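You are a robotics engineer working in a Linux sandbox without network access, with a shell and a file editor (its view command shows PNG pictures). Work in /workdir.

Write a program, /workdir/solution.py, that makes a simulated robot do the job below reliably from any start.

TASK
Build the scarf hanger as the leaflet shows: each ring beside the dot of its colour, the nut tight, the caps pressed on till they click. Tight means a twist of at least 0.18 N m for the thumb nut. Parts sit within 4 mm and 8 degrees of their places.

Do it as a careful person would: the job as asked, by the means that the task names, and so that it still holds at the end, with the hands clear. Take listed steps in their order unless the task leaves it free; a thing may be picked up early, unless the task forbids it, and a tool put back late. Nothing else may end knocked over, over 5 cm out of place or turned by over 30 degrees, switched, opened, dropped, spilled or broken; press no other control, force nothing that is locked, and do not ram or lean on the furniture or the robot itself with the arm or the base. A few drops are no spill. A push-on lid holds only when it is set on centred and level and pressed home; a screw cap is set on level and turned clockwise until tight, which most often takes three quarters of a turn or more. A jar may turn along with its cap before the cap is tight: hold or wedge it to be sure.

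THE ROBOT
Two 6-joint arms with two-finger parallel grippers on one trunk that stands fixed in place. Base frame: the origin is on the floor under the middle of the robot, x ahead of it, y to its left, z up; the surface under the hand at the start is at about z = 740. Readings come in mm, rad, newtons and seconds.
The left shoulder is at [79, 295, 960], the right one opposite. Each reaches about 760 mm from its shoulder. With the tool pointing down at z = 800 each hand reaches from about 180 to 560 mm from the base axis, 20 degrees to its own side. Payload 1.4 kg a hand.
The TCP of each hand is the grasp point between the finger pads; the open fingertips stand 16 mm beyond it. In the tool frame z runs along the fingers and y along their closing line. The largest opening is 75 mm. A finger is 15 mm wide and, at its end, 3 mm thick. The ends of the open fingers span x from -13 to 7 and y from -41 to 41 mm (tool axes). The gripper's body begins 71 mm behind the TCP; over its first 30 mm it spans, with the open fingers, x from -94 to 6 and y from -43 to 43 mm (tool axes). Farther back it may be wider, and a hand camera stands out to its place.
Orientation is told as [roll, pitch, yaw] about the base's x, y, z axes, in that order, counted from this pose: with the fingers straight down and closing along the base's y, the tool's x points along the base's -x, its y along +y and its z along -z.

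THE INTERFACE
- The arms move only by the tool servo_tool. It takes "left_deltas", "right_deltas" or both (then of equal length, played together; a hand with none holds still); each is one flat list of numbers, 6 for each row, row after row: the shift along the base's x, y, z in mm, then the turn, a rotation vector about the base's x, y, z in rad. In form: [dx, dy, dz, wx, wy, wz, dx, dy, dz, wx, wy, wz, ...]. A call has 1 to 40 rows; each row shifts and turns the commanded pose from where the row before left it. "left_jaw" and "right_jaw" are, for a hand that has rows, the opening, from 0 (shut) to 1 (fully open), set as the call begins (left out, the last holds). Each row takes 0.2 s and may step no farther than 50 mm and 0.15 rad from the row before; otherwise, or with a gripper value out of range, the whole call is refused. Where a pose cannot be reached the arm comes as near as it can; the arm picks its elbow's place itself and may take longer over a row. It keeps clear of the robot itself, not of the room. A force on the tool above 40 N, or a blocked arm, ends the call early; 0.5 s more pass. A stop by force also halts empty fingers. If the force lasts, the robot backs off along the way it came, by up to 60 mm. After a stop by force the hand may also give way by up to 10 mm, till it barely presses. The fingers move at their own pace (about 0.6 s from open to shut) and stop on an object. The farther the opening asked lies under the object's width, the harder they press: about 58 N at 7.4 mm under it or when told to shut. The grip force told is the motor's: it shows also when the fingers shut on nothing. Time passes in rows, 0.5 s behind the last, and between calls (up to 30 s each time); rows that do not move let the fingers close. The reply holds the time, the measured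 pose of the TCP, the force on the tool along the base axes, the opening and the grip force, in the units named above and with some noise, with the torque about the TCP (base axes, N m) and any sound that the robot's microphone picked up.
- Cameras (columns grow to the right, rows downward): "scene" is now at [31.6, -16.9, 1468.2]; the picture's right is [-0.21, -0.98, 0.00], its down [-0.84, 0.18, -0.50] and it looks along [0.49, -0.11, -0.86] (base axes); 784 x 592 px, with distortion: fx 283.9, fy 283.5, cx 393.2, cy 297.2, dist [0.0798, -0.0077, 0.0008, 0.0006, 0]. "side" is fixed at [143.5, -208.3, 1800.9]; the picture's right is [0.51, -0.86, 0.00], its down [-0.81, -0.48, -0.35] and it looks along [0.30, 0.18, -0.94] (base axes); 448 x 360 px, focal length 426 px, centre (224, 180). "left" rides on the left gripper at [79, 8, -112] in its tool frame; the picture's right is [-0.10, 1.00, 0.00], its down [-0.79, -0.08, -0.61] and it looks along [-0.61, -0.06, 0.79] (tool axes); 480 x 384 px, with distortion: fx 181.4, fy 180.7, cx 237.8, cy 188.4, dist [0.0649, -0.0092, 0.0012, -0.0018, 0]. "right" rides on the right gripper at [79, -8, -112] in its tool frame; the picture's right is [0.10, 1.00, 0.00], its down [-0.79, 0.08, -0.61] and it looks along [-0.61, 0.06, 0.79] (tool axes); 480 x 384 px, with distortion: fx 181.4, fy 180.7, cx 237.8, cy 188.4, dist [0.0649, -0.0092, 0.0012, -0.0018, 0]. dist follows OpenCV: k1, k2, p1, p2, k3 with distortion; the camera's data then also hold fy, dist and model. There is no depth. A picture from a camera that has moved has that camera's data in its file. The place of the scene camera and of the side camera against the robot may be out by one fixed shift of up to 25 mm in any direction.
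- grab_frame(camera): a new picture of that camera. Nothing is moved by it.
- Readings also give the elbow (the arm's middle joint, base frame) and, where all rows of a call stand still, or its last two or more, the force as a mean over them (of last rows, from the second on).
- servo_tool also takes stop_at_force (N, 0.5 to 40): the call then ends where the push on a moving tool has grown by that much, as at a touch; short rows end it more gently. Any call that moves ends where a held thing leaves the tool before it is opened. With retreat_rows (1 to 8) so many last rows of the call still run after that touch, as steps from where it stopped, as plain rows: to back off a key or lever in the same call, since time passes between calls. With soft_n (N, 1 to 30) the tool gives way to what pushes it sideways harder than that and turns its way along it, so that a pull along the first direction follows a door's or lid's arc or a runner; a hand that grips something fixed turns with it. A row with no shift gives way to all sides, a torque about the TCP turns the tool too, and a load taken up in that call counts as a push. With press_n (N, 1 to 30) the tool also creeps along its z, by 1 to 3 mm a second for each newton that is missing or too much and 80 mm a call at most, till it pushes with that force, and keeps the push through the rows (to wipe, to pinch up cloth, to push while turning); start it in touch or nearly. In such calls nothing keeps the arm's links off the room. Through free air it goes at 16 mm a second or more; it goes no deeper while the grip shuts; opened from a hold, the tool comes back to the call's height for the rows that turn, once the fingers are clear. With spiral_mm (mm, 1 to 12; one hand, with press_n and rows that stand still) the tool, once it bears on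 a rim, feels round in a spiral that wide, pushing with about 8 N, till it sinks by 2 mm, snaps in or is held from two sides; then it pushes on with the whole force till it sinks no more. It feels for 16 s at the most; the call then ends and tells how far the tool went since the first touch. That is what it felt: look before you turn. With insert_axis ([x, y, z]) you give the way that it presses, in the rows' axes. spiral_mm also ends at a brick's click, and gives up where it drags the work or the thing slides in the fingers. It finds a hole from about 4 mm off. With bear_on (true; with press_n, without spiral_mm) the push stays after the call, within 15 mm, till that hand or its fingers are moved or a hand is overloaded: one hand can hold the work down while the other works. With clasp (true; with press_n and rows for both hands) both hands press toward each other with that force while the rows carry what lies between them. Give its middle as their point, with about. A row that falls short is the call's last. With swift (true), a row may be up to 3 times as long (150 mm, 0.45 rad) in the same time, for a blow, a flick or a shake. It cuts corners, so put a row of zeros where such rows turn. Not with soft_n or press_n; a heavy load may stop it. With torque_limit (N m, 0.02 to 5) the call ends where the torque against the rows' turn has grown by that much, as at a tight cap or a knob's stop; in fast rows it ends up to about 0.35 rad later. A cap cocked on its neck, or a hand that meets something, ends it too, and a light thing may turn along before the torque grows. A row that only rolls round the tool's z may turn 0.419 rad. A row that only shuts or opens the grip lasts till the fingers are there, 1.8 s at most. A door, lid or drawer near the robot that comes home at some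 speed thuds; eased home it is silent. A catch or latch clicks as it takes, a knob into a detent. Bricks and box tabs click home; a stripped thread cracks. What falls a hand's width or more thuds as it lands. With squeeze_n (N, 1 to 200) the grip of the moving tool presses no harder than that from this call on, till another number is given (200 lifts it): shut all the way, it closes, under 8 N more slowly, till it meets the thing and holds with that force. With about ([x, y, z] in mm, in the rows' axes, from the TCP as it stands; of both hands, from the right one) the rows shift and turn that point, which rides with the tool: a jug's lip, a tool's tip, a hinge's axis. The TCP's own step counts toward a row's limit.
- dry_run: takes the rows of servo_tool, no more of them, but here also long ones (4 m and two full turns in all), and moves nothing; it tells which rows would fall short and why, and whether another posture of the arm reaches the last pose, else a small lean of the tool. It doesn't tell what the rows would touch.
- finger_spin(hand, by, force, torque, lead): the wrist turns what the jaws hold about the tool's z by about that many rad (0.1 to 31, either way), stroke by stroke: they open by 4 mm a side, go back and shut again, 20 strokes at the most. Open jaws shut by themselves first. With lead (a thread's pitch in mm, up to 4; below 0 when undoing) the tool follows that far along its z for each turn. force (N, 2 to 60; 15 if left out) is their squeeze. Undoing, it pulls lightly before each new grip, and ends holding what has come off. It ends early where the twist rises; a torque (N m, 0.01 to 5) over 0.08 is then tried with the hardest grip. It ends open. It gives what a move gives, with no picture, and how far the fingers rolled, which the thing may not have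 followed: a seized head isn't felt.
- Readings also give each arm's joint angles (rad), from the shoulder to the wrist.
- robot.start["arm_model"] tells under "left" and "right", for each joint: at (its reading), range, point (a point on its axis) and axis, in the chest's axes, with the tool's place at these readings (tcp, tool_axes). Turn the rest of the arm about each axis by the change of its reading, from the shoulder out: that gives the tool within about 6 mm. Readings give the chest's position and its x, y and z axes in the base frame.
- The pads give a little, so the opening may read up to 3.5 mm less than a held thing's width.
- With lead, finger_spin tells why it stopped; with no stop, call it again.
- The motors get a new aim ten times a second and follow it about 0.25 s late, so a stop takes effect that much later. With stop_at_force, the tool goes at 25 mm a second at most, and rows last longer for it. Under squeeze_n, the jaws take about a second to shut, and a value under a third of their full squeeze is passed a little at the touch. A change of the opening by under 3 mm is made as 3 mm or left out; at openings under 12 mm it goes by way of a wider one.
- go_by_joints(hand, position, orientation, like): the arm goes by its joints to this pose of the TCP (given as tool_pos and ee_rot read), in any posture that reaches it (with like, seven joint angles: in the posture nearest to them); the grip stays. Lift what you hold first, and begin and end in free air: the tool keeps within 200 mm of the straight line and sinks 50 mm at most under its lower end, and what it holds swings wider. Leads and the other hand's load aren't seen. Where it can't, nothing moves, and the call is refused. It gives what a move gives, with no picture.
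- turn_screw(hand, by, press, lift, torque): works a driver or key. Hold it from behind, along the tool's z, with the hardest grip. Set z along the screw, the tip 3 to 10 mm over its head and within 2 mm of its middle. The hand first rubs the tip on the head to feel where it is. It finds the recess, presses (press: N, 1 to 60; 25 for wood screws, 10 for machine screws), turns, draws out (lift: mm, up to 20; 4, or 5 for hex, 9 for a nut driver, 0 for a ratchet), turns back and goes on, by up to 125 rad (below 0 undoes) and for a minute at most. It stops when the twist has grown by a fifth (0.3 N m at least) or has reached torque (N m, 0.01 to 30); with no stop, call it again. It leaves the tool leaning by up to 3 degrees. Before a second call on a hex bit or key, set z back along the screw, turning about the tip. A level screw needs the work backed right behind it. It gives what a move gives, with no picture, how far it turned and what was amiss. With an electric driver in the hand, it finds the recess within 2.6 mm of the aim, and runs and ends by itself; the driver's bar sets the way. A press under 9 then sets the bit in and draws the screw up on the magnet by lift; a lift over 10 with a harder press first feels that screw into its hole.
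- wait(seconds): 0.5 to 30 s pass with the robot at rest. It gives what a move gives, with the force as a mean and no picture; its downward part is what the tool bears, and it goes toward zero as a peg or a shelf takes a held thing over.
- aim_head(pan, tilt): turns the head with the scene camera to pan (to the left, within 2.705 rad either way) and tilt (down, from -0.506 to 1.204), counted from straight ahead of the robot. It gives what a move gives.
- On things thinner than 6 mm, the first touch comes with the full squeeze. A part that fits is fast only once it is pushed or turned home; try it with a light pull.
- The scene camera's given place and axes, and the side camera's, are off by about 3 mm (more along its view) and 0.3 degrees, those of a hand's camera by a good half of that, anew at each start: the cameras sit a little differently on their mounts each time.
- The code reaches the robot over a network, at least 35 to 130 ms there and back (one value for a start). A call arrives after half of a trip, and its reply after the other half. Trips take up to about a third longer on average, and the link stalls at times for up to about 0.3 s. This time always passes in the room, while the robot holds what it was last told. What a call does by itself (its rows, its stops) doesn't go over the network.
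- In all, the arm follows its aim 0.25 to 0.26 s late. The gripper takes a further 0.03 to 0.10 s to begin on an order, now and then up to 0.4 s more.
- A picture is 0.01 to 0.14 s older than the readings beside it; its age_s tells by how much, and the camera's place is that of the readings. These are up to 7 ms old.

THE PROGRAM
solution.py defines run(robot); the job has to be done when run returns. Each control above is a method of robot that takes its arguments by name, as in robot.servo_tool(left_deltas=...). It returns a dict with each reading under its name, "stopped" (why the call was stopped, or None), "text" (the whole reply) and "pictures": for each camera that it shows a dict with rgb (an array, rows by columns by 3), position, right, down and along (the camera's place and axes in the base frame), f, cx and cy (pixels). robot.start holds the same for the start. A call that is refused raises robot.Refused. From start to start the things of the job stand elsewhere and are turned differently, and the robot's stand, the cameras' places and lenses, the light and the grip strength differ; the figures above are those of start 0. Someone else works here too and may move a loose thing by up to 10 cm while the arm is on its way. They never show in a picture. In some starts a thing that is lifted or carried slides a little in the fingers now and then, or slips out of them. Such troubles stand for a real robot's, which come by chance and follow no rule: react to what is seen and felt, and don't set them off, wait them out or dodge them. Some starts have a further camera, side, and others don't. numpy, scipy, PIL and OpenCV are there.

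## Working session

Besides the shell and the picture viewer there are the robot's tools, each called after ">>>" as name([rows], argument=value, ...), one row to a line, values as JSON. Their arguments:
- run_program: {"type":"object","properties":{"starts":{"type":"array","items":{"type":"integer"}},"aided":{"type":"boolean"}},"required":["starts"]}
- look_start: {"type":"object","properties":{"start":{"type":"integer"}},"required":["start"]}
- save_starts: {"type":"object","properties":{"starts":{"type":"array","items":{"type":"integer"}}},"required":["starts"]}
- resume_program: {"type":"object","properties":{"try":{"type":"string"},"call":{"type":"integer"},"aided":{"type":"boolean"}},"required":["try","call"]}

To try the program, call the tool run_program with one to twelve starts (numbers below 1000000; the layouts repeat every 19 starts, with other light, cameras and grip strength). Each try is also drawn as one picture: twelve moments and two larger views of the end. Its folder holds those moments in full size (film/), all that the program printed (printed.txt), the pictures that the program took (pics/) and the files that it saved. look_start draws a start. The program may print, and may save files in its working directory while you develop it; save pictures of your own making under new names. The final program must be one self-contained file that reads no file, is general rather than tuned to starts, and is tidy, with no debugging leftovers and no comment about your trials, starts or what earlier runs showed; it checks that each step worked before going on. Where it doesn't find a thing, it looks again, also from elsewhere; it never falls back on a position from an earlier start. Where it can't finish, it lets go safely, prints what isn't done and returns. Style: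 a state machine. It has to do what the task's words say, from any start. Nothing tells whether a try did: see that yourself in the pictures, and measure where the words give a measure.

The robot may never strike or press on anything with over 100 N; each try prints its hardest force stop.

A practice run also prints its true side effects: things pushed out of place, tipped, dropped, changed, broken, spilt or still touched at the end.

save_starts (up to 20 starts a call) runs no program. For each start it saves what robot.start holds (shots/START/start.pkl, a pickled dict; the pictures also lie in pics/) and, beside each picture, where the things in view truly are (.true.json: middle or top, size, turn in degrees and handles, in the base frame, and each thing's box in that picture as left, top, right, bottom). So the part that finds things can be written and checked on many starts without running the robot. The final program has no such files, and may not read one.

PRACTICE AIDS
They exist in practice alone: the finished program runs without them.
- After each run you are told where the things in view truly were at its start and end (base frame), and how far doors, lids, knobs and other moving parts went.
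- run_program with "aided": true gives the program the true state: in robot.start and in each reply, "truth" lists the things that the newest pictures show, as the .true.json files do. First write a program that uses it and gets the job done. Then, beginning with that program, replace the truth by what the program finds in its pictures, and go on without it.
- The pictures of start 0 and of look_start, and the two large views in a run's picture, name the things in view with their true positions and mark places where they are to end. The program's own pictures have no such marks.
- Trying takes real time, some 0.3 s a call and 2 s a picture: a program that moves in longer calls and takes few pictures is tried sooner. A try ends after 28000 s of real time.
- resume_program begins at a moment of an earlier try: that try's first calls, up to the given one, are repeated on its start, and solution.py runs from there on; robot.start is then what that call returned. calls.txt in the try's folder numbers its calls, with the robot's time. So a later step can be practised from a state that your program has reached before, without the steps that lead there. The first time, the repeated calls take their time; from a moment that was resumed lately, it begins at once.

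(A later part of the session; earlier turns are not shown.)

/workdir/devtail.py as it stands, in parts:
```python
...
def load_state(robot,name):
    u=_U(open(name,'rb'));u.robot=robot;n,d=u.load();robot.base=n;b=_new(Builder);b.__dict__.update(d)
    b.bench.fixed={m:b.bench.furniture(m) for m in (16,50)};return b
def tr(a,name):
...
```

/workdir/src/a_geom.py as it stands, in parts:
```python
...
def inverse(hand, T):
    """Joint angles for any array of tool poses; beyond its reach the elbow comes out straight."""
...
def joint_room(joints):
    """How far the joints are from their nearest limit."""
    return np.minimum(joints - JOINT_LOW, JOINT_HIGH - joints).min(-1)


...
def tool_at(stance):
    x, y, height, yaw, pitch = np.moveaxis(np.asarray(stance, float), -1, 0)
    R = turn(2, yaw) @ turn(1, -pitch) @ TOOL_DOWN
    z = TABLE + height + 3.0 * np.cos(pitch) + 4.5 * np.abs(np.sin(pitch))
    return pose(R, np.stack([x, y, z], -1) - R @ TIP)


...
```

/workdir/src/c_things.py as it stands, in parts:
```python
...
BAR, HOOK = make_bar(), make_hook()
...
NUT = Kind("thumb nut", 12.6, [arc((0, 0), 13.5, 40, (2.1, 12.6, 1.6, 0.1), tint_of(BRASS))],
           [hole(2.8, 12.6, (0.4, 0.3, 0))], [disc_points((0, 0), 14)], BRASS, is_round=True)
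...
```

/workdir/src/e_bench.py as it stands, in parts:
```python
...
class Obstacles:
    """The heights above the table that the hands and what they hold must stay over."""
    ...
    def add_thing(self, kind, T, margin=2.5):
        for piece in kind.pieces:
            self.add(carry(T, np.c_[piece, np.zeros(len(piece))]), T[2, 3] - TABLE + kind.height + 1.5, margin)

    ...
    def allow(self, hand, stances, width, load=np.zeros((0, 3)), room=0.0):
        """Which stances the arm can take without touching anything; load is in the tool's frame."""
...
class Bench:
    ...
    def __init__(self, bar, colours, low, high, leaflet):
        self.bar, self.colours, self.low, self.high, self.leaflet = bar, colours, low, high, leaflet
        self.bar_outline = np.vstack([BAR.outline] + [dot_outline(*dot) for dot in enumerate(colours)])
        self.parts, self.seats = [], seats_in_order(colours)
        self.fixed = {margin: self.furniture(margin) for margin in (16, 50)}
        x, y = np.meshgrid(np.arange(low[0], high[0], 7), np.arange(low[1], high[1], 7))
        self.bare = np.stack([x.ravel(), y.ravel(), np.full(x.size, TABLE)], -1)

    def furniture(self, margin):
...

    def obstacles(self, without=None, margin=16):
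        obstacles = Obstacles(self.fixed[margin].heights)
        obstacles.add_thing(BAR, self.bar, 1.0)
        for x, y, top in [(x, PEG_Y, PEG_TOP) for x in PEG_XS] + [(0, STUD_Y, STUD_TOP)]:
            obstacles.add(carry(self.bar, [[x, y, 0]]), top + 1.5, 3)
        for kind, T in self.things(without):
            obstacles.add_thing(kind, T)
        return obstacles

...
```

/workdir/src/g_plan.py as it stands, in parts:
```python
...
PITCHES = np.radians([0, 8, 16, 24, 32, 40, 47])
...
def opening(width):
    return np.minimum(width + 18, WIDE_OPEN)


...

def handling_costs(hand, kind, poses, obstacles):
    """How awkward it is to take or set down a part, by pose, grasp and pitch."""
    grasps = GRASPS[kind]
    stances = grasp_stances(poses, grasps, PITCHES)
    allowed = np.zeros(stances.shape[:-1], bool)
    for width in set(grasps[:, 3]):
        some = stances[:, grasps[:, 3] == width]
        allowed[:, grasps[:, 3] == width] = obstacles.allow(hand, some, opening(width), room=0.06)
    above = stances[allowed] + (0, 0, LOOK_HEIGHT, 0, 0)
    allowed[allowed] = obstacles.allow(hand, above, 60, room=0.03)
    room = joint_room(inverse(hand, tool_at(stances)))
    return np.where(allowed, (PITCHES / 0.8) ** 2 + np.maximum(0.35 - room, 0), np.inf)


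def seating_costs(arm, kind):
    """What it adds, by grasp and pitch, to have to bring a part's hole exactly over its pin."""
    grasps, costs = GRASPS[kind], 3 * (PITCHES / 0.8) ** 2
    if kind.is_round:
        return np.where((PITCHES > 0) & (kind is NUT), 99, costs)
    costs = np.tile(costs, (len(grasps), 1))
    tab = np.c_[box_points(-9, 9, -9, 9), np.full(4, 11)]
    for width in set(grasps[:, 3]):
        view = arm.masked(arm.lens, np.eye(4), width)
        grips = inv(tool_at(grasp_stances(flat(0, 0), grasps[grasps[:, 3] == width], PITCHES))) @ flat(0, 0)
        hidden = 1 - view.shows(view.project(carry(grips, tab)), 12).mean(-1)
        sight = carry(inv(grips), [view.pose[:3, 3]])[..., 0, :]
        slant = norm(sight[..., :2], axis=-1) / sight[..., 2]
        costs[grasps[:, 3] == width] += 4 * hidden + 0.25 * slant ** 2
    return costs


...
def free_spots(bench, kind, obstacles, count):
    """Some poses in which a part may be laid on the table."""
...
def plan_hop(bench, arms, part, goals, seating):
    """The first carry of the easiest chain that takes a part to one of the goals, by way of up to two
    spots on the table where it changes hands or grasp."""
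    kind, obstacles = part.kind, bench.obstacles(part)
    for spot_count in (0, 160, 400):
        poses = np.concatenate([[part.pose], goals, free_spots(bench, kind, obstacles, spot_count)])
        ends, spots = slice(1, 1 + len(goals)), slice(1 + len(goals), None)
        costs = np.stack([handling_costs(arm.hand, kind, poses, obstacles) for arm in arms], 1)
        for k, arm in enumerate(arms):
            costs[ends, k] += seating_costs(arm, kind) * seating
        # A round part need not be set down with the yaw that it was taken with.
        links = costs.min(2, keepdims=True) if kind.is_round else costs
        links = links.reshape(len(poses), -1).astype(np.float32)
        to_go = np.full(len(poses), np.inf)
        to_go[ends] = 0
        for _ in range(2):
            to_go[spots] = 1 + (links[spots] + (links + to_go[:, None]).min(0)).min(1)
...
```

```bash
cd /workdir && cat src/h_job.py; for f in x4.py x5.py x6.py x7.py rp.py t_layouts.py mont.py tmp/last.py; do echo "#### $f"; cat $f; done; ls runs
```

```text
# ---------------------------------------------------------------- the job

PARKED = {"left": np.array([215.0, 520.0, 220.0, 0.6, 0.0]), "right": np.array([215.0, -520.0, 220.0, -0.6, 0.0])}


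class Hold:
    """A part in a hand. Its grip is its pose in the tool's frame."""

    def __init__(self, arm, kind, grasp, lying, view):
        self.arm, self.kind, self.width = arm, kind, grasp[3]
        self.pivot = flat(*grasp[:2], 0, 0)
        self.outline = kind.outline - np.r_[grasp[:2], np.zeros(9)]
        self.grip = inv(arm.tool) @ lying
        self.grip[1, 3] -= (self.grip @ self.pivot)[1, 3]
        self.grip = self.fitted(view, [1.8, 0.4, 0.2, 0.003, 0.003, 0.06])

    @property
    def pose(self):
        return self.arm.tool @ self.grip

    def load(self):
        rim = self.kind.rim[::4, :2]
        return carry(self.grip, np.c_[rim, np.zeros(len(rim))])

    def fitted(self, view, spread):
        """The grip that a view shows. The spread is along the pads, across them and upward."""
        spread = np.array(spread) * [1, 1, 1, 1, 1, 0.01 if self.kind.is_round else 1]
        frame = flat(0, 0, self.arm.stance[3], 0)
        fit = best_fit(view.within(frame), self.outline, inv(frame) @ self.pose @ self.pivot, spread)
        g = gap(fit.pose, inv(frame) @ self.pose @ self.pivot)
        note("grip", fit, view.within(frame), g[:3], np.degrees(g[3:]), self.arm.width)
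        return inv(self.arm.tool) @ frame @ fit.pose @ inv(self.pivot)

    def check(self, view):
        self.fitted(view, [1.0, 0.2, 1.0, 0.006, 0.02, 0.01])


class Builder:
    def __init__(self, robot):
        self.robot = robot
        self.arms = {hand: Arm(robot, hand) for hand in HANDS}
        self.bench = self.hop = self.hold = None
        self.scene_drop = 0.0

    def travel(self, arm, goal, width=None, load=np.zeros((0, 3)), margin=16):
        obstacles = self.bench.obstacles(margin=margin)
        stances = self.bench.route(arm.hand, obstacles, arm.stance, goal, max(arm.width, width or 0), load)
        arm.move(tool_at(stances), width=width, rest=2)

    def scene(self):
        view = View(self.robot.grab_frame(camera="scene")["pictures"]["scene"])
        view.pose[2, 3] -= self.scene_drop
        return view

    def first_survey(self):
        for arm in self.arms.values():
            arm.move(tool_at(between(arm.stance, PARKED[arm.hand], 8)), width=WIDE_OPEN)
        self.robot.aim_head(pan=0.0, tilt=0.95)
        view = self.scene()
        x, y = np.meshgrid(np.arange(380, 560, 6), np.arange(-350, 350, 6))
        view.balance(np.c_[x.ravel(), y.ravel(), np.full(x.size, TABLE)])
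        fit = find_bar(view, (200, -400), (760, 400))
        self.scene_drop += fit.pose[2, 3] - TABLE
        view.pose[2, 3] -= fit.pose[2, 3] - TABLE
        bar = levelled(fit.pose)
        low, high = find_table(view, bar)
        leaflet = find_leaflet(view, (low[0] + 150, bar[1, 3] - 250), (high[0] - 60, bar[1, 3] + 250))
        colours = read_dots(view, bar)
        if leaflet is None or colours is None:
            raise Trouble("the leaflet or the dots are not in sight")
        self.bench = Bench(bar, colours, low, high, leaflet)
        find_parts(self.bench, self.bench.prepared(view), low - 100, high + 100)

    def calibrate(self, arm):
        bench, view = self.bench, View(self.robot.start["pictures"][arm.hand])
        x, y = bench.bar[:2, 3]
        stances = np.random.default_rng(0).uniform((x - 220, y - 280, 55, -2.6, -0.1), (x + 120, y + 280, 120, 2.6, 0.45), (5000, 5))
        stances = stances[bench.obstacles(margin=50).allow(arm.hand, stances, WIDE_OPEN, room=0.15)][:500]
        marks, shown = carry(bench.bar, BAR.outline[:, [0, 1, 5]]), []
        for tool in tool_at(stances):
            view.pose = tool @ arm.calibration.camera()
            pixels = view.project(marks)
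            near = norm(marks - view.pose[:3, 3], axis=1) < 300
            shown.append(np.sum(view.shows(pixels, 25) & (pixels[:, 1] < 170) & near))
        stances = stances[np.array(shown) >= min(110, np.quantile(shown, 0.8))]
        joints = inverse(arm.hand, tool_at(stances)) * [2, 2, 2, 1.5, 2, 0.7]
        chosen = [int(np.argmin(stances[:, 0]))]
        while len(chosen) < 7:
            chosen.append(int(norm(joints[:, None] - joints[chosen], axis=-1).min(1).argmax()))
        while chosen:
            known = len(arm.calibration.sightings)
            stance = stances[chosen.pop(int(effort(stances[chosen], arm.stance).argmin()) if known else 0)]
            self.travel(arm, stance, margin=50 if known < 2 else 16)
            view = bench.prepared(arm.look())
            fit = seek_bar(view, bench.bar_outline, bench.bar, np.array([20, 20, 8, 0.05, 0.05, 0.06]) / (1 + known / 2))
            note("bar", arm.hand, fit, view)
            if fit.count > 90 and fit.share > 0.65:
                note("calib", arm.calibration.add(arm.reading, view, fit, bench.bar))
        self.travel(arm, PARKED[arm.hand])

    def look(self, arm):
        return self.bench.prepared(arm.look())

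    def park(self):
        for arm in self.arms.values():
            if effort(arm.stance, PARKED[arm.hand]) > 30:
                self.travel(arm, PARKED[arm.hand])

    def survey(self):
        self.park()
        bench, view = self.bench, self.bench.prepared(self.scene())
        find_parts(bench, view, bench.low - 100, bench.high + 100)

    def pick(self):
        hop, part = self.hop, self.hop.part
        arm, kind = hop.arm, part.kind
        stance = grasp_stances(part.pose, hop.grasp[None], [hop.pitch])[0, 0]
        self.travel(arm, at_height(stance, LOOK_HEIGHT), width=opening(hop.grasp[3]))
        view = self.look(arm)
        fit = best_fit(view, kind.outline, part.pose, lying_spread(kind, 3.5, 1.5), 24)
        note("pick", kind.name, fit, view, gap(fit.pose, part.pose)[:3])
        if fit.share < 0.45:
            raise Trouble(f"the {kind.name} is not where it was")
        lying = levelled(fit.pose)
        tool = tool_at(grasp_stances(lying, hop.grasp[None], [hop.pitch])[0, 0])
        arm.approach(tool, (16, 9, 3))
        floor = arm.touch_down(3 + GRIP_HEIGHT)
        eye, lying[2, 3] = view.pose[:3, 3], TABLE + arm.stance[2]
        sight = carry(fit.pose, [kind.middle])[0] - eye
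        lying[:2, 3] += sight[:2] / sight[2] * (lying[2, 3] - fit.pose[2, 3])
        note("floor", lying[2, 3] - TABLE, "seen", fit.pose[2, 3] - TABLE)
        arm.rise_to(floor + GRIP_HEIGHT)
        arm.servo(width=0, rest=4)
        note("shut", gap(arm.tool, tool)[:2], arm.tool[2, 3] - floor, arm.width)
        if not -4.5 < arm.width - hop.grasp[3] < 3:
            raise Trouble(f"the fingers did not close on the {kind.name}")
        self.bench.parts.remove(part)
        self.hold = Hold(arm, kind, hop.grasp, lying, self.look(arm))
        arm.rise(30)

    def carry_to(self, lift):
        stance = grasp_stances(self.hop.goal, self.hop.end_grasp[None], [self.hop.pitch])[0, 0]
        self.travel(self.hop.arm, stance + (0, 0, lift, 0, 0), load=self.hold.load())

    def lay(self):
        hold, arm = self.hold, self.hold.arm
        self.carry_to(26)
        arm.touch_down(hold.pose[2, 3] - TABLE - 2)
        arm.rise_to(arm.tool[2, 3] + 0.7)
        self.bench.parts.append(Part(hold.kind, levelled(hold.pose)))
        self.release()

    def release(self):
        arm = self.hold.arm
        arm.servo(width=self.hold.width + 12, rest=3)
        self.hold = None
        arm.rise(32)

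    def sight(self, seat):
        """Where the held part has to go, by a new picture of it and of the bar."""
        hold, view = self.hold, self.look(self.hold.arm)
        hold.check(view)
        fit = self.bench.fit_bar(view, [(hold.kind, hold.pose)])
        if fit.share < 0.5:
            raise Trouble("the bar is not where it was")
        self.bench.bar = levelled(fit.pose)
        x, y, z = (fit.pose @ seat.pose)[:3, 3]
        goal = flat(x, y, yaw_of(hold.pose if hold.kind.is_round else fit.pose), z)
        note("sight", gap(hold.pose, goal)[:3], np.degrees(gap(hold.pose, goal)[3:]))
        return goal

    def hover(self, seat, offset):
        """Brings the held part's hole just over its pin, and tells where its seat is."""
        hold, arm = self.hold, self.hold.arm
        for stage in range(6):
            goal = self.sight(seat)
            miss = gap(raised(goal, seat.lift + 2), hold.pose)[:3] + np.r_[offset, 0]
            if norm(miss[:2]) < 0.35 + 0.06 * stage and miss[2] > -1.5:
                break
            arm.shift(np.r_[0.8 * miss[:2], min(miss[2], 0) * (0.6 if miss[2] < -3 else 1), 0, 0, 0], pace=0.1)
        return goal

    def thread(self, seat):
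        """Puts the held part's hole over its pin, trying again where it lands on the pin's tip."""
        hold, arm = self.hold, self.hold.arm
        arm.move([raised(self.sight(seat) @ inv(hold.grip), seat.lift + 7)])
        for attempt in range(16):
            offset = 0.4 * np.sqrt(max(attempt - 1, 0)) * np.array([np.cos(2.4 * attempt), np.sin(2.4 * attempt)])
            goal = self.hover(seat, offset)

            def depth():
                return goal[2, 3] + seat.lift - hold.pose[2, 3]

            arm.rise(depth() - 7, pace=0.06, rest=2)
            note("SUNK", attempt, depth(), gap(hold.pose, goal)[:2], arm.reply[arm.hand + "_mean force"])
            if depth() < 3.2 and hold.kind.is_round:
                arm.turn_about(hold.pose[:3, 3], [0.25, -0.25, 0.25, 0], rest=2)
                note("TWISTED", depth(), gap(hold.pose, goal)[:2], arm.reply[arm.hand + "_mean force"])
            if depth() > 3.2:
                return goal
            arm.rise_to(arm.tool[2, 3] + 3)
        raise Trouble(f"the {hold.kind.name} does not go on its pin")

    def tighten(self, seat):
        bench = self.bench
        obstacles, stud = bench.obstacles(), (bench.bar @ seat.pose)[:3, 3]
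        plans = []
        for arm, helper in (self.arms.values(), reversed(self.arms.values())):
            low, high = longest_stroke(arm.hand, stud, obstacles)
            stance = steadying_stance(helper.hand, bench.bar, obstacles)
            if stance is not None and high - low > 0.6:
                plans.append((high - low - stance[4], low, high, arm, helper, stance))
        if not plans:
            raise Trouble("the nut is out of reach")
        _, low, high, arm, helper, stance = max(plans, key=lambda plan: plan[0])
        note("plan", arm.hand, low, high, stance)
        self.park()
        self.travel(helper, at_height(stance, 40), width=0)
        helper.approach(tool_at(stance), (14, 4))
        helper.touch_down(8)
        helper.rise(-6)
        self.travel(arm, np.r_[stud[:2], 55, high, 0], width=42)
        self.spin = arm, helper, low, high

    def stroke(self, seat, **options):
        bench, (arm, helper, low, high) = self.bench, self.spin
        fit = bench.fit_bar(self.look(arm))
        if fit.share < 0.4:
            raise Trouble("the bar is not where it was")
        bench.bar = levelled(fit.pose)
        x, y, z = (fit.pose @ seat.pose)[:3, 3]
        start = np.array([x, y, z - TABLE + 3, high, 0])
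        arm.servo([arm.calibration.reading_for(tool_at(start))], pace=0.2)
        arm.servo(width=0, rest=4, **options)
#### x4.py
def F(a): return np.array(a.reply.get(a.hand+'_mean force',a.reply[a.hand+'_ft_force']))
def fetch(b,seat):
    for k in range(8):
        try:
            if k: b.survey()
            hops=[plan_hop(b.bench,list(b.arms.values()),p,(b.bench.bar@seat.pose)[None],True) for p in b.bench.parts if p.kind is seat.kind]
            b.hop=hop=min(hops,key=lambda h:h.cost)
            print('HOP',seat.kind.name,hop.arm.hand,hop.grasp,hop.pitch,hop.goal[:3,3],hop.is_last,hop.cost)
            b.pick()
            if hop.is_last: b.carry_to(seat.lift+12);return
            b.lay()
        except Trouble as e:
            print('TROUBLE',e);b.hold=None;b.hop.arm.servo(width=b.hop.arm.width+10,rest=3);b.hop.arm.rise(30)
def put(b,seat):
    a=b.hold.arm;goal=b.align(seat);lift=seat.lift
    h=lambda:gap(b.hold.pose,goal)[:3]
    a.rise(lift-5-h()[2],pace=.08,rest=3);print('SUNK',lift-5,h(),F(a))
    if h()[2]>lift-3.2: print('BLOCKED');return False
    a.rise(-1-h()[2],pace=.1,rest=3);print('DOWN',h(),F(a));b.sight(seat)
    return True
def leave(b,seat):
    a=b.hold.arm;b.release();seat.filled=True;v=b.look(a);f=b.bench.fit_bar(v)
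    r=Fit(v,seat.kind.outline,f.pose@seat.pose,[.5,.5,3,.1,.1,.1]);g=gap(inv(f.pose)@r.pose,seat.pose);note('SEATED',r,v,g[:3],np.degrees(g[3:]))
#### x5.py
def run(robot):
    robot=Recorder(robot);b=Builder(robot);b.first_survey()
    for a in b.arms.values(): b.calibrate(a)
    save_state(b)
    for seat in b.bench.seats[:3]:
        b.survey();fetch(b,seat);save_state(b)
        if seat.kind is NUT: b.align(seat);save_state(b);return
        if not put(b,seat): save_state(b);return
        leave(b,seat);save_state(b)
#### x6.py
def T(a): return np.array(a.reply[a.hand+'_torque'])
def run(robot):
    robot=Recorder(robot);b=load_state(robot,'/workdir/runs/014_start4/s95.pkl');seat=b.bench.seats[2]
    b.survey();fetch(b,seat);b.thread(seat);a=b.hold.arm;a.turn_about(b.hold.pose[:3,3],[-.3]);a.rise_to(a.tool[2,3]+.7);b.release();seat.filled=True;save_state(b)
    b.tighten(seat);a,hp,lo,hi=b.spin
    def p(n): print(n,a.stance,F(a),T(a),a.width,a.reply['stopped'],'lag %.3f'%(inverse(a.hand,a.command)-inverse(a.hand,a.reading))[5],'helper',a.reply[hp.hand+'_ft_force'],'bar',b.bench.bar[:2,3],'%.1f'%np.degrees(yaw_of(b.bench.bar)))
    for k in range(20):
        save_state(b);b.stroke(seat,squeeze_n=15);c=a.calibration.true_tool(a.command);c=carry(c,[TIP])[0]
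        st=a.turn_about(c,[lo-hi],rest=2,torque_limit=.12);p('turned')
        if st: break
        a.servo(width=42,rest=3);a.turn_about(c,[hi-lo],rest=2)
    save_state(b);a.servo(width=0,rest=4,squeeze_n=200)
    for k in range(14):
        a.turn_about(c,[-.04],rest=3);p('more');
        if 'crack' in a.reply['text']: print(a.reply['text'][-200:]);break
        save_state(b)
    print([k for k in a.reply if not k.startswith(('left','right'))])
#### x7.py
def wiggle(a,R=4,turns=3,n=30):
    u=np.arange(1,n+1)/n;c=a.command
    P=np.c_[R*u**.6*np.cos(2*np.pi*turns*u),R*u**.6*np.sin(2*np.pi*turns*u),np.zeros((n,4))]
    a.servo(list(nudged(c,P))+[c],rest=2)
def trial(b,seat,entry,methods,offs):
    hold=b.hold;a=hold.arm;hold.check=lambda v:None;QUIET.add('sight')
    for m in methods:
      for r,ang in offs:
        goal=b.sight(seat);h=lambda:gap(hold.pose,goal)[:3]
        a.move([raised(nudged(goal,[r*np.cos(ang),r*np.sin(ang),0,0,0,0])@inv(hold.grip),entry+5)]);goal=b.sight(seat);b0=b.bench.bar
        a.rise(entry-6-h()[2],pace=.08,rest=3);h0=h();f0=F(a);t0=a.reply['time'];txt=''
        if h0[2]>entry-2:
            if m=='own': wiggle(a)
            else:
                a.servo(rest=3,press_n=6,spiral_mm=4,insert_axis=[0,0,-1]);a.command=a.reading;txt=str(a.reply['stopped'])+' '+a.reply['text'].split('head pan')[1].split('\n',1)[-1][:200].replace('\n','; ')
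        h1=h();f1=F(a);t=a.reply['time']-t0;b.sight(seat);g=gap(b.bench.bar,b0)
        print(m,'land',h0,'F%.1f'%f0[2],'->',h1,'F%.1f'%f1[2],'bar',g[:2],'%.1f'%np.degrees(g[5]),'%.0fs'%t,txt)
        a.rise(entry+8-h()[2])
def run(robot):
    robot=Recorder(robot);b=load_state(robot,'/workdir/runs/014_start4/s%d.pkl'%N);seat=b.bench.seats[1]
    trial(b,seat,seat.lift,['own','spiral'],[(1.8,k*1.57) for k in range(4)]+[(2.8,.8+k*1.57) for k in range(4)])
#### rp.py
"""python3 rp.py RUN_DIR [extra files]: replay offline with the current sources"""
import sys,glob,os
s=''.join(open(f).read() for f in sorted(glob.glob('/workdir/src/*.py')))+open('/workdir/devtail.py').read()
for f in sys.argv[2:]: s+=open(f).read()
open('/workdir/tmp/rp_sol.py','w').write(s);path=os.path.abspath(sys.argv[1])+'/calls.pkl'
os.system('rm -rf /workdir/tmp/rp');os.makedirs('/workdir/tmp/rp');os.chdir('/workdir/tmp/rp');exec(compile(s,'/workdir/tmp/rp_sol.py','exec'))
Recorder=lambda r:r
try: run(Replay(path))
except EOFError as e: print('END',e)
#### t_layouts.py
import glob,json,os,sys
for f in sorted(glob.glob('/workdir/src/*.py')): exec(open(f).read().replace('if fit.share > 0.4 else None','if fit.share > -1 else None'))
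exec(open('/workdir/devtail.py').read())
def truth(s):
    T={}
    for f in sorted(glob.glob(f'/workdir/shots/{s}/pics/*.true.json')):
        for t in json.load(open(f))['things']:
            if 'centre' in t: T[(t['name'],tuple(t['centre']))]=t
    return list(T.values())
COL=list(COLOURS)
def layout(s):
    d=pickle.load(open(f'/workdir/shots/{s}/start.pkl','rb'));tr=truth(s);fn=f'/workdir/tmp/lay{s}.pkl'
    b=[t for t in tr if t['name']=='hanger bar'][0];tb=flat(*b['centre'][:2],np.radians(b['yaw']))
    if not os.path.exists(fn):
        v=View(d['pictures']['scene']);X,Y=np.meshgrid(np.arange(380,560,6),np.arange(-350,350,6));v.balance(np.stack([X,Y,0*X+TABLE],-1).reshape(-1,3))
        f=find_bar(v,(200,-400),(760,400));print('bar',f.count,gap(f.pose,tb));v.pose[:3,3]-=f.pose[:3,3]-tb[:3,3];lo,hi=find_table(v,tb);lf=find_leaflet(v,(lo[0]+150,tb[1,3]-250),(hi[0]-60,tb[1,3]+250))
        rs=[t for t in tr if t['name']=='hanger ring'];like=[]
        for t in rs:
            P=np.c_[disc_points(t['centre'][:2],26),np.full(16,750)];h=log_colours(v.colours(v.project(P)))[0];like.append([hue_likeness(h,c).mean() for c in COLOURS.values()])
        pickle.dump((lo,hi,lf,[COL[k] for k in linear_sum_assignment(like,maximize=True)[1]]),open(fn,'wb'))
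    lo,hi,lf,cs=pickle.load(open(fn,'rb'));ys=[t['centre'][1] for t in tr if t['name'] in('hanger ring','hanger hook','ring cap','thumb nut','clamp disc')]
    if abs(hi[1]-lo[1]-935)>25: c=(max(ys)+min(ys))/2;lo[1]=c-467;hi[1]=c+467
    class R: start=d
    B=Builder(R);B.bench=Bench(tb,COL,lo,hi,lf);cs=iter(cs)
    for t in tr:
        k={'hanger hook':HOOK,'clamp disc':DISC,'thumb nut':NUT,'ring cap':CAP}.get(t['name']) or (RINGS[next(cs)] if t['name']=='hanger ring' else None)
        if k: B.bench.parts.append(Part(k,flat(*t['centre'][:2],np.radians(t['yaw']))@flat(0,{HOOK:-43}.get(k,0 if k.is_round else 31),0,0)))
    return B
def draw(bench,extra=()):
    im=np.full((330,560,3),255,np.uint8);px=lambda P:np.round(np.c_[280-np.asarray(P)[:,1]*.42,350-np.asarray(P)[:,0]*.42]).astype(np.int32)
    cv2.polylines(im,[px(box_points(bench.low[0],bench.high[0],bench.low[1],bench.high[1]))],True,(0,0,0))
    cv2.fillPoly(im,[px(carry(bench.leaflet,np.c_[box_points(-210,210,0,115),np.zeros(4)]))],(200,200,200))
    for h in HANDS: cv2.circle(im,tuple(px([ARM_BASE[h]])[0].tolist()),int(500*.42),(200,220,200))
    C={'pink':(200,120,255),'orange':(0,140,255),'green':(0,170,0),'blue':(255,80,0),'purple':(160,0,130)}
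    for k,T,fill in [(BAR,bench.bar,1)]+[(p.kind,p.pose,1) for p in bench.parts]+[(k,T,0) for k,T in extra]:
        for pc in k.pieces:
            c=C.get(k.name.split()[0],(90,160,200) if k is BAR else (60,60,60));P=[px(carry(T,np.c_[pc,np.zeros(len(pc))]))]
            cv2.fillPoly(im,P,c) if fill else cv2.polylines(im,P,True,(0,0,255))
    return im
def seats(): return [(HOOK,flat(0,STUD_Y,0,0)),(DISC,flat(0,STUD_Y,0,11)),(NUT,flat(0,STUD_Y,0,20))]+[(RINGS[c],flat(x,PEG_Y,0,0)) for c,x in zip(COL,PEG_XS)]+[(CAP,flat(x,PEG_Y,0,11)) for x in PEG_XS]
if __name__=='__main__':
    ims=[]
    for s in map(int,sys.argv[1:]) if sys.argv[1:] else range(19):
        B=layout(s);im=draw(B.bench,[(k,B.bench.bar@T) for k,T in seats()[:8]]);cv2.putText(im,str(s),(5,20),0,.7,(0,0,0),2);ims.append(im[:300]);o='';t0=time.time()
        for k,T in seats():
            ps=[p for p in B.bench.parts if p.kind is k and not p.seat]
            if not ps: o+=' ?';continue
            p=ps[0]
            try: h=plan_hop(B.bench,list(B.arms.values()),p,(B.bench.bar@T)[None],True);o+=' %s%.1f'%(k.name[0],h.cost)
            except Trouble: o+=' %sXX'%k.name[0]
            p.pose=B.bench.bar@T;p.seat=1
        print(s,o,'%.0fs'%(time.time()-t0))
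    import mont;mont.mont(ims,"/workdir/tmp/a.png",4,.75)
#### mont.py
import cv2,sys,numpy as np
def mont(files,out,cols=3,scale=1.0,crop=None):
    ims=[]
    for f in files:
        im=cv2.imread(f) if isinstance(f,str) else f
        if crop: im=im[crop[1]:crop[3],crop[0]:crop[2]]
        im=cv2.resize(im,None,fx=scale,fy=scale,interpolation=cv2.INTER_CUBIC)
        if ims and im.shape!=ims[0].shape: im=cv2.resize(im,ims[0].shape[1::-1])
        if isinstance(f,str): cv2.putText(im,f.split('/')[-1][:-4],(3,14),0,0.5,(0,255,255),1)
        ims.append(im)
    while len(ims)%cols: ims.append(np.zeros_like(ims[0]))
    cv2.imwrite(out,np.vstack([np.hstack(ims[i:i+cols]) for i in range(0,len(ims),cols)]))
if __name__=='__main__':
    cols=int(sys.argv[1]);scale=float(sys.argv[2]);crop=None;f=sys.argv[3:]
    if ',' in f[0]: crop=[int(x) for x in f[0].split(',')];f=f[1:]
    mont(f,'tmp/a.png',cols,scale,crop)
#### tmp/last.py
import pickle,sys
def calls(d):
    f=open(d+'/calls.pkl','rb');pickle.load(f);o=[]
    while True:
        try:o.append(pickle.load(f))
        except EOFError:return o
if __name__=='__main__':
    for n,k,r in calls(sys.argv[1]):
        if n=='finger_spin': print(k,{a:b for a,b in r.items() if not a.startswith(('right','chest','pictures','text'))});print(r['text'][-200:])
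002_start10
003_start10
004_start10
004_start14
005_start14
006_start0
007_start0
007_start14
008_start0
009_start0
010_start0
011_start0
012_start0
013_start14
013_start4
014_start14
014_start4
015_start4
016_start4
017_start4
018_start4
019_start4
020_start4
```

View /workdir/start0/pics/000_scene.png

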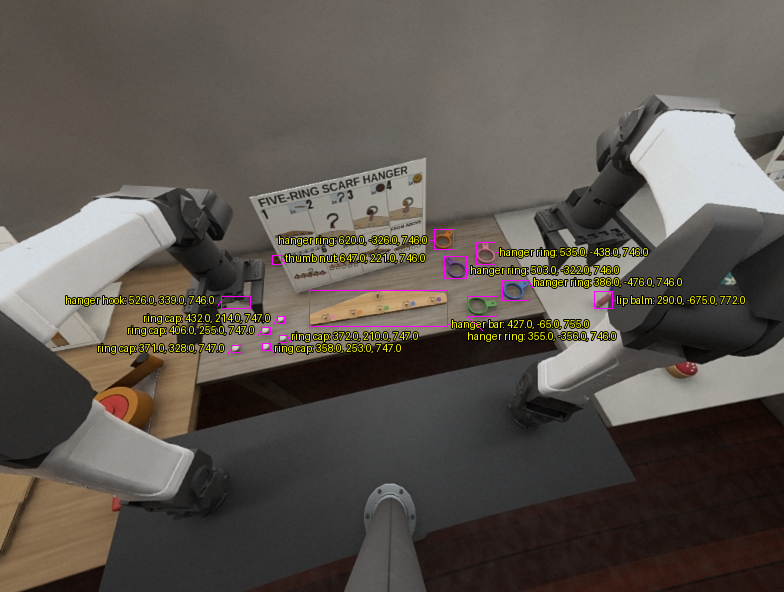

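```bash
cd /workdir && python3 - <<'E'
import re
p='src/g_plan.py';s=open(p).read()
s=s.replace('''def handling_costs(hand, kind, poses, obstacles):
    """How awkward it is to take or set down a part, by pose, grasp and pitch."""''','''def handling_costs(hand, kind, poses, obstacles, room=0.06):
    """How awkward it is to take or set down a part, by pose, grasp and pitch."""''')
s=s.replace("opening(width), room=0.06)","opening(width), room=room)")
s=s.replace("obstacles.allow(hand, above, 60, room=0.03)\n    room = joint_room(inverse(hand, tool_at(stances)))\n    return np.where(allowed, (PITCHES / 0.8) ** 2 + np.maximum(0.35 - room, 0), np.inf)",
"obstacles.allow(hand, above, 60, room=room - 0.03)\n    cramp = np.maximum(0.35 - joint_room(inverse(hand, tool_at(stances))), 0)\n    return np.where(allowed, (PITCHES / 0.8) ** 2 + cramp, np.inf)")
s=s.replace("        return np.where((PITCHES > 0) & (kind is NUT), 99, costs)\n","        return costs\n")
s=s.replace('''    kind, obstacles = part.kind, bench.obstacles(part)
    for spot_count in (0, 160, 400):
        poses = np.concatenate([[part.pose], goals, free_spots(bench, kind, obstacles, spot_count)])
        ends, spots = slice(1, 1 + len(goals)), slice(1 + len(goals), None)
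        costs = np.stack([handling_costs(arm.hand, kind, poses, obstacles) for arm in arms], 1)
''','''    kind, obstacles, roomy = part.kind, bench.obstacles(part), bench.obstacles(part, slack=8)
    for spot_count in (0, 160, 400):
        poses = np.concatenate([[part.pose], goals, free_spots(bench, kind, obstacles, spot_count)])
        ends, spots = slice(1, 1 + len(goals)), slice(1 + len(goals), None)
        costs = np.stack([np.r_[handling_costs(arm.hand, kind, poses[:ends.stop], obstacles),
                                handling_costs(arm.hand, kind, poses[spots], roomy, room=0.16)] for arm in arms], 1)
''')
open(p,'w').write(s)
p='src/e_bench.py';s=open(p).read()
s=s.replace("self.fixed = {margin: self.furniture(margin) for margin in (16, 50)}","self.fixed = {slack: self.furniture(16 + slack) for slack in (0, 8, 34)}")
s=s.replace('''    def obstacles(self, without=None, margin=16):
        obstacles = Obstacles(self.fixed[margin].heights)
        obstacles.add_thing(BAR, self.bar, 1.0)''','''    def obstacles(self, without=None, slack=0):
        """What is in the way, with so much slack beyond the usual margins."""
        obstacles = Obstacles(self.fixed[slack].heights)
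        obstacles.add_thing(BAR, self.bar, 1.0 + slack / 2)''')
s=s.replace("            obstacles.add_thing(kind, T)\n        return obstacles","            obstacles.add_thing(kind, T, 2.5 + slack / 2)\n        return obstacles")
open(p,'w').write(s)
p='src/h_job.py';s=open(p).read()
s=s.replace("load=np.zeros((0, 3)), margin=16):\n        obstacles = self.bench.obstacles(margin=margin)","load=np.zeros((0, 3)), slack=0):\n        obstacles = self.bench.obstacles(slack=slack)")
s=s.replace("obstacles(margin=50)","obstacles(slack=34)").replace("margin=50 if known < 2 else 16","slack=34 if known < 2 else 0")
open(p,'w').write(s)
p='devtail.py';s=open(p).read()
s=s.replace("{m:b.bench.furniture(m) for m in (16,50)}","{m:b.bench.furniture(16+m) for m in (0,8,34)}")
open(p,'w').write(s)
E
python3 build.py x4.py x6.py
```

```text
(no output)
```

>>> resume_program(try="014_start4", call=95)

```text
start 4: the program crashed; ended at 273 s after 48 calls; force stops 0; side effects: hanger bar is still touched; picture: runs/021_start4/film.png
truly, at the start (base frame, mm): hanger bar middle [300.0, 2.0, 755.0], turned -90.0 degrees; hanger ring middle [409.0, -441.0, 746.0], turned -98.0 degrees; hanger ring middle [514.0, -327.0, 746.0], turned -66.0 degrees; hanger ring middle [307.0, -310.0, 746.0], turned 8.0 degrees; hanger ring middle [241.0, -430.0, 746.0], turned -9.0 degrees; hanger ring middle [401.0, -306.0, 746.0], turned 173.0 degrees; hanger hook middle [483.0, 387.0, 746.0], turned -67.0 degrees; clamp disc middle [485.0, 269.0, 744.0], turned -32.0 degrees; thumb nut middle [410.0, 89.0, 746.0], turned 44.0 degrees; ring cap middle [310.0, 300.0, 747.0], turned -158.0 degrees; ring cap middle [250.0, 280.0, 747.0], turned -122.0 degrees; ring cap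 middle [262.0, 357.0, 747.0], turned 88.0 degrees; ring cap middle [370.0, 230.0, 747.0], turned -27.0 degrees; ring cap middle [349.0, 353.0, 747.0], turned 45.0 degrees; rolled undercap middle [110.0, -625.0, 775.0], turned -90.0 degrees; leaflet middle [528.0, 2.0, 888.0], turned -90.0 degrees
truly, at the end (base frame, mm): hanger bar middle [306.0, -2.0, 755.0], turned -90.0 degrees; hanger ring middle [409.0, -441.0, 746.0], turned -98.0 degrees; hanger ring middle [514.0, -327.0, 746.0], turned -66.0 degrees; hanger ring middle [307.0, -310.0, 746.0], turned 8.0 degrees; hanger ring middle [241.0, -430.0, 746.0], turned -9.0 degrees; hanger ring middle [401.0, -306.0, 746.0], turned 173.0 degrees; hanger hook middle [365.0, -1.0, 746.0], turned -89.0 degrees; clamp disc middle [323.0, -2.0, 756.0], turned -42.0 degrees; thumb nut middle [323.0, -2.0, 772.0], turned 37.0 degrees; ring cap middle [310.0, 300.0, 747.0], turned -158.0 degrees; ring cap middle [250.0, 280.0, 747.0], turned -122.0 degrees; ring cap middle [262.0, 357.0, 747.0], turned 88.0 degrees; ring cap middle [370.0, 230.0, 747.0], turned -27.0 degrees; ring cap middle [349.0, 353.0, 747.0], turned 45.0 degrees; leaflet middle [528.0, 2.0, 888.0], turned -90.0 degrees; red tape gun middle [124.0, 584.0, 769.0], turned 10.0 degrees
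HOP thumb nut left [ 0.    0.   -0.31 28.  ] 0.4188790204786391 [318.19  -4.31 760.  ] True 2.3707783222198486
pick thumb nut n56/0.88 p[406.91  85.13 739.16] r[0.   0.02 0.  ] sw-0.12 [-1.97  1.63 -0.84]
floor -1.16 seen -0.84
shut [-1.02  0.2 ] 1.85 25.20
grip n36/0.80 p[359.76 208.46 738.87] r[-0.01  0.   18.29] sw-0.05 [-0.22 -0.01  0.03] [-0.01 -0.    0.  ] 25.20
grip n33/0.73 p[311.59  65.14 779.77] r[ 0.2  -0.39 18.29] sw-0.11 [ 0.01 -0.01  0.02] [ 0.03 -0.15  0.  ] 25.20
sight [-0.14  1.48 19.99] [ 0.24 -0.21  0.  ]
grip n32/0.71 p[312.57  64.86 776.76] r[ 0.09 -0.57 18.29] sw-0.09 [ 0.16 -0.02  0.01] [ 0.02 -0.47  0.  ] 25.20
sight [ 0.99  2.52 17.45] [ 0.23 -0.09  0.  ]
grip n30/0.68 p[309.29  66.19 773.49] r[ 0.2  -1.16 18.3 ] sw-0.01 [-0.54  0.02  0.53] [-0.01 -1.35 -0.  ] 25.20
sight [-1.53  2.02 13.51] [ 0.61  0.19 -0.  ]
grip n29/0.66 p[310.36  64.38 772.79] r[ 0.16 -1.01 18.3 ] sw-0.03 [-0.49  0.01  0.46] [ 0.02 -1.13 -0.  ] 25.20
sight [-0.84 -0.21 12.73] [ 0.48  0.12 -0.  ]
grip n34/0.77 p[310.26  64.81 773.03] r[-0.01 -1.42 18.3 ] sw0.02 [-1.    0.05  0.81] [-0.01 -1.58 -0.  ] 25.20
sight [-0.71 -0.37 12.65] [ 0.48  0.12 -0.  ]
grip n34/0.77 p[310.14  64.83 773.11] r[-0.04 -1.47 18.3 ] sw0.04 [-1.12  0.07  0.89] [-0.01 -1.63  0.  ] 25.20
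sight [-0.69 -0.41 12.65] [ 0.48  0.12 -0.  ]
grip n30/0.68 p[311.23  65.11 772.75] r[ 0.25 -0.62 18.29] sw-0.03 [-0.56  0.03  0.44] [-0.01 -0.73 -0.  ] 25.20
sight [-0.65 -0.43 12.64] [ 0.48  0.13 -0.  ]
SUNK 0 -0.44 [-0.19 -0.11] [-2.07, 1.47, 4.79]
TWISTED 4.05 [ 3.27 -2.04] [0.16, -1.06, 2.72]
plan right -1.10 2.80 [280.71 181.24  15.     0.52   0.  ]
Traceback (most recent call last):
  File "solution.py", line 1432, in run
    save_state(b);b.stroke(seat,squeeze_n=15);c=a.calibration.true_tool(a.command);c=carry(c,[TIP])[0]
                  ~~~~~~~~^^^^^^^^^^^^^^^^^^^
  File "solution.py", line 1333, in stroke
    raise Trouble("the bar is not where it was")
<run_path>.Trouble: the bar is not where it was
```

```bash
cd /workdir && ls runs/021_start4 runs/021_start4/film; python3 mont.py 3 0.62 $(ls runs/021_start4/o*.png | tail -6)
```

```text
runs/021_start4:
calls.pkl
calls.txt
film
film.png
o001_pick.png
o002_grip.png
o003_grip.png
o004_bar.png
o005_grip.png
o006_bar.png
o007_grip.png
o008_bar.png
o009_grip.png
o010_bar.png
o011_grip.png
o012_bar.png
o013_grip.png
o014_bar.png
o015_grip.png
o016_bar.png
o017_bar.png
pics
printed.txt
s133.pkl
s142.pkl
solution.py

runs/021_start4/film:
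00_185s.png
01_193s.png
02_193s.png
03_204s.png
04_216s.png
05_228s.png
06_228s.png
07_241s.png
08_256s.png
09_271s.png
10_271s.png
11_273s.png
```

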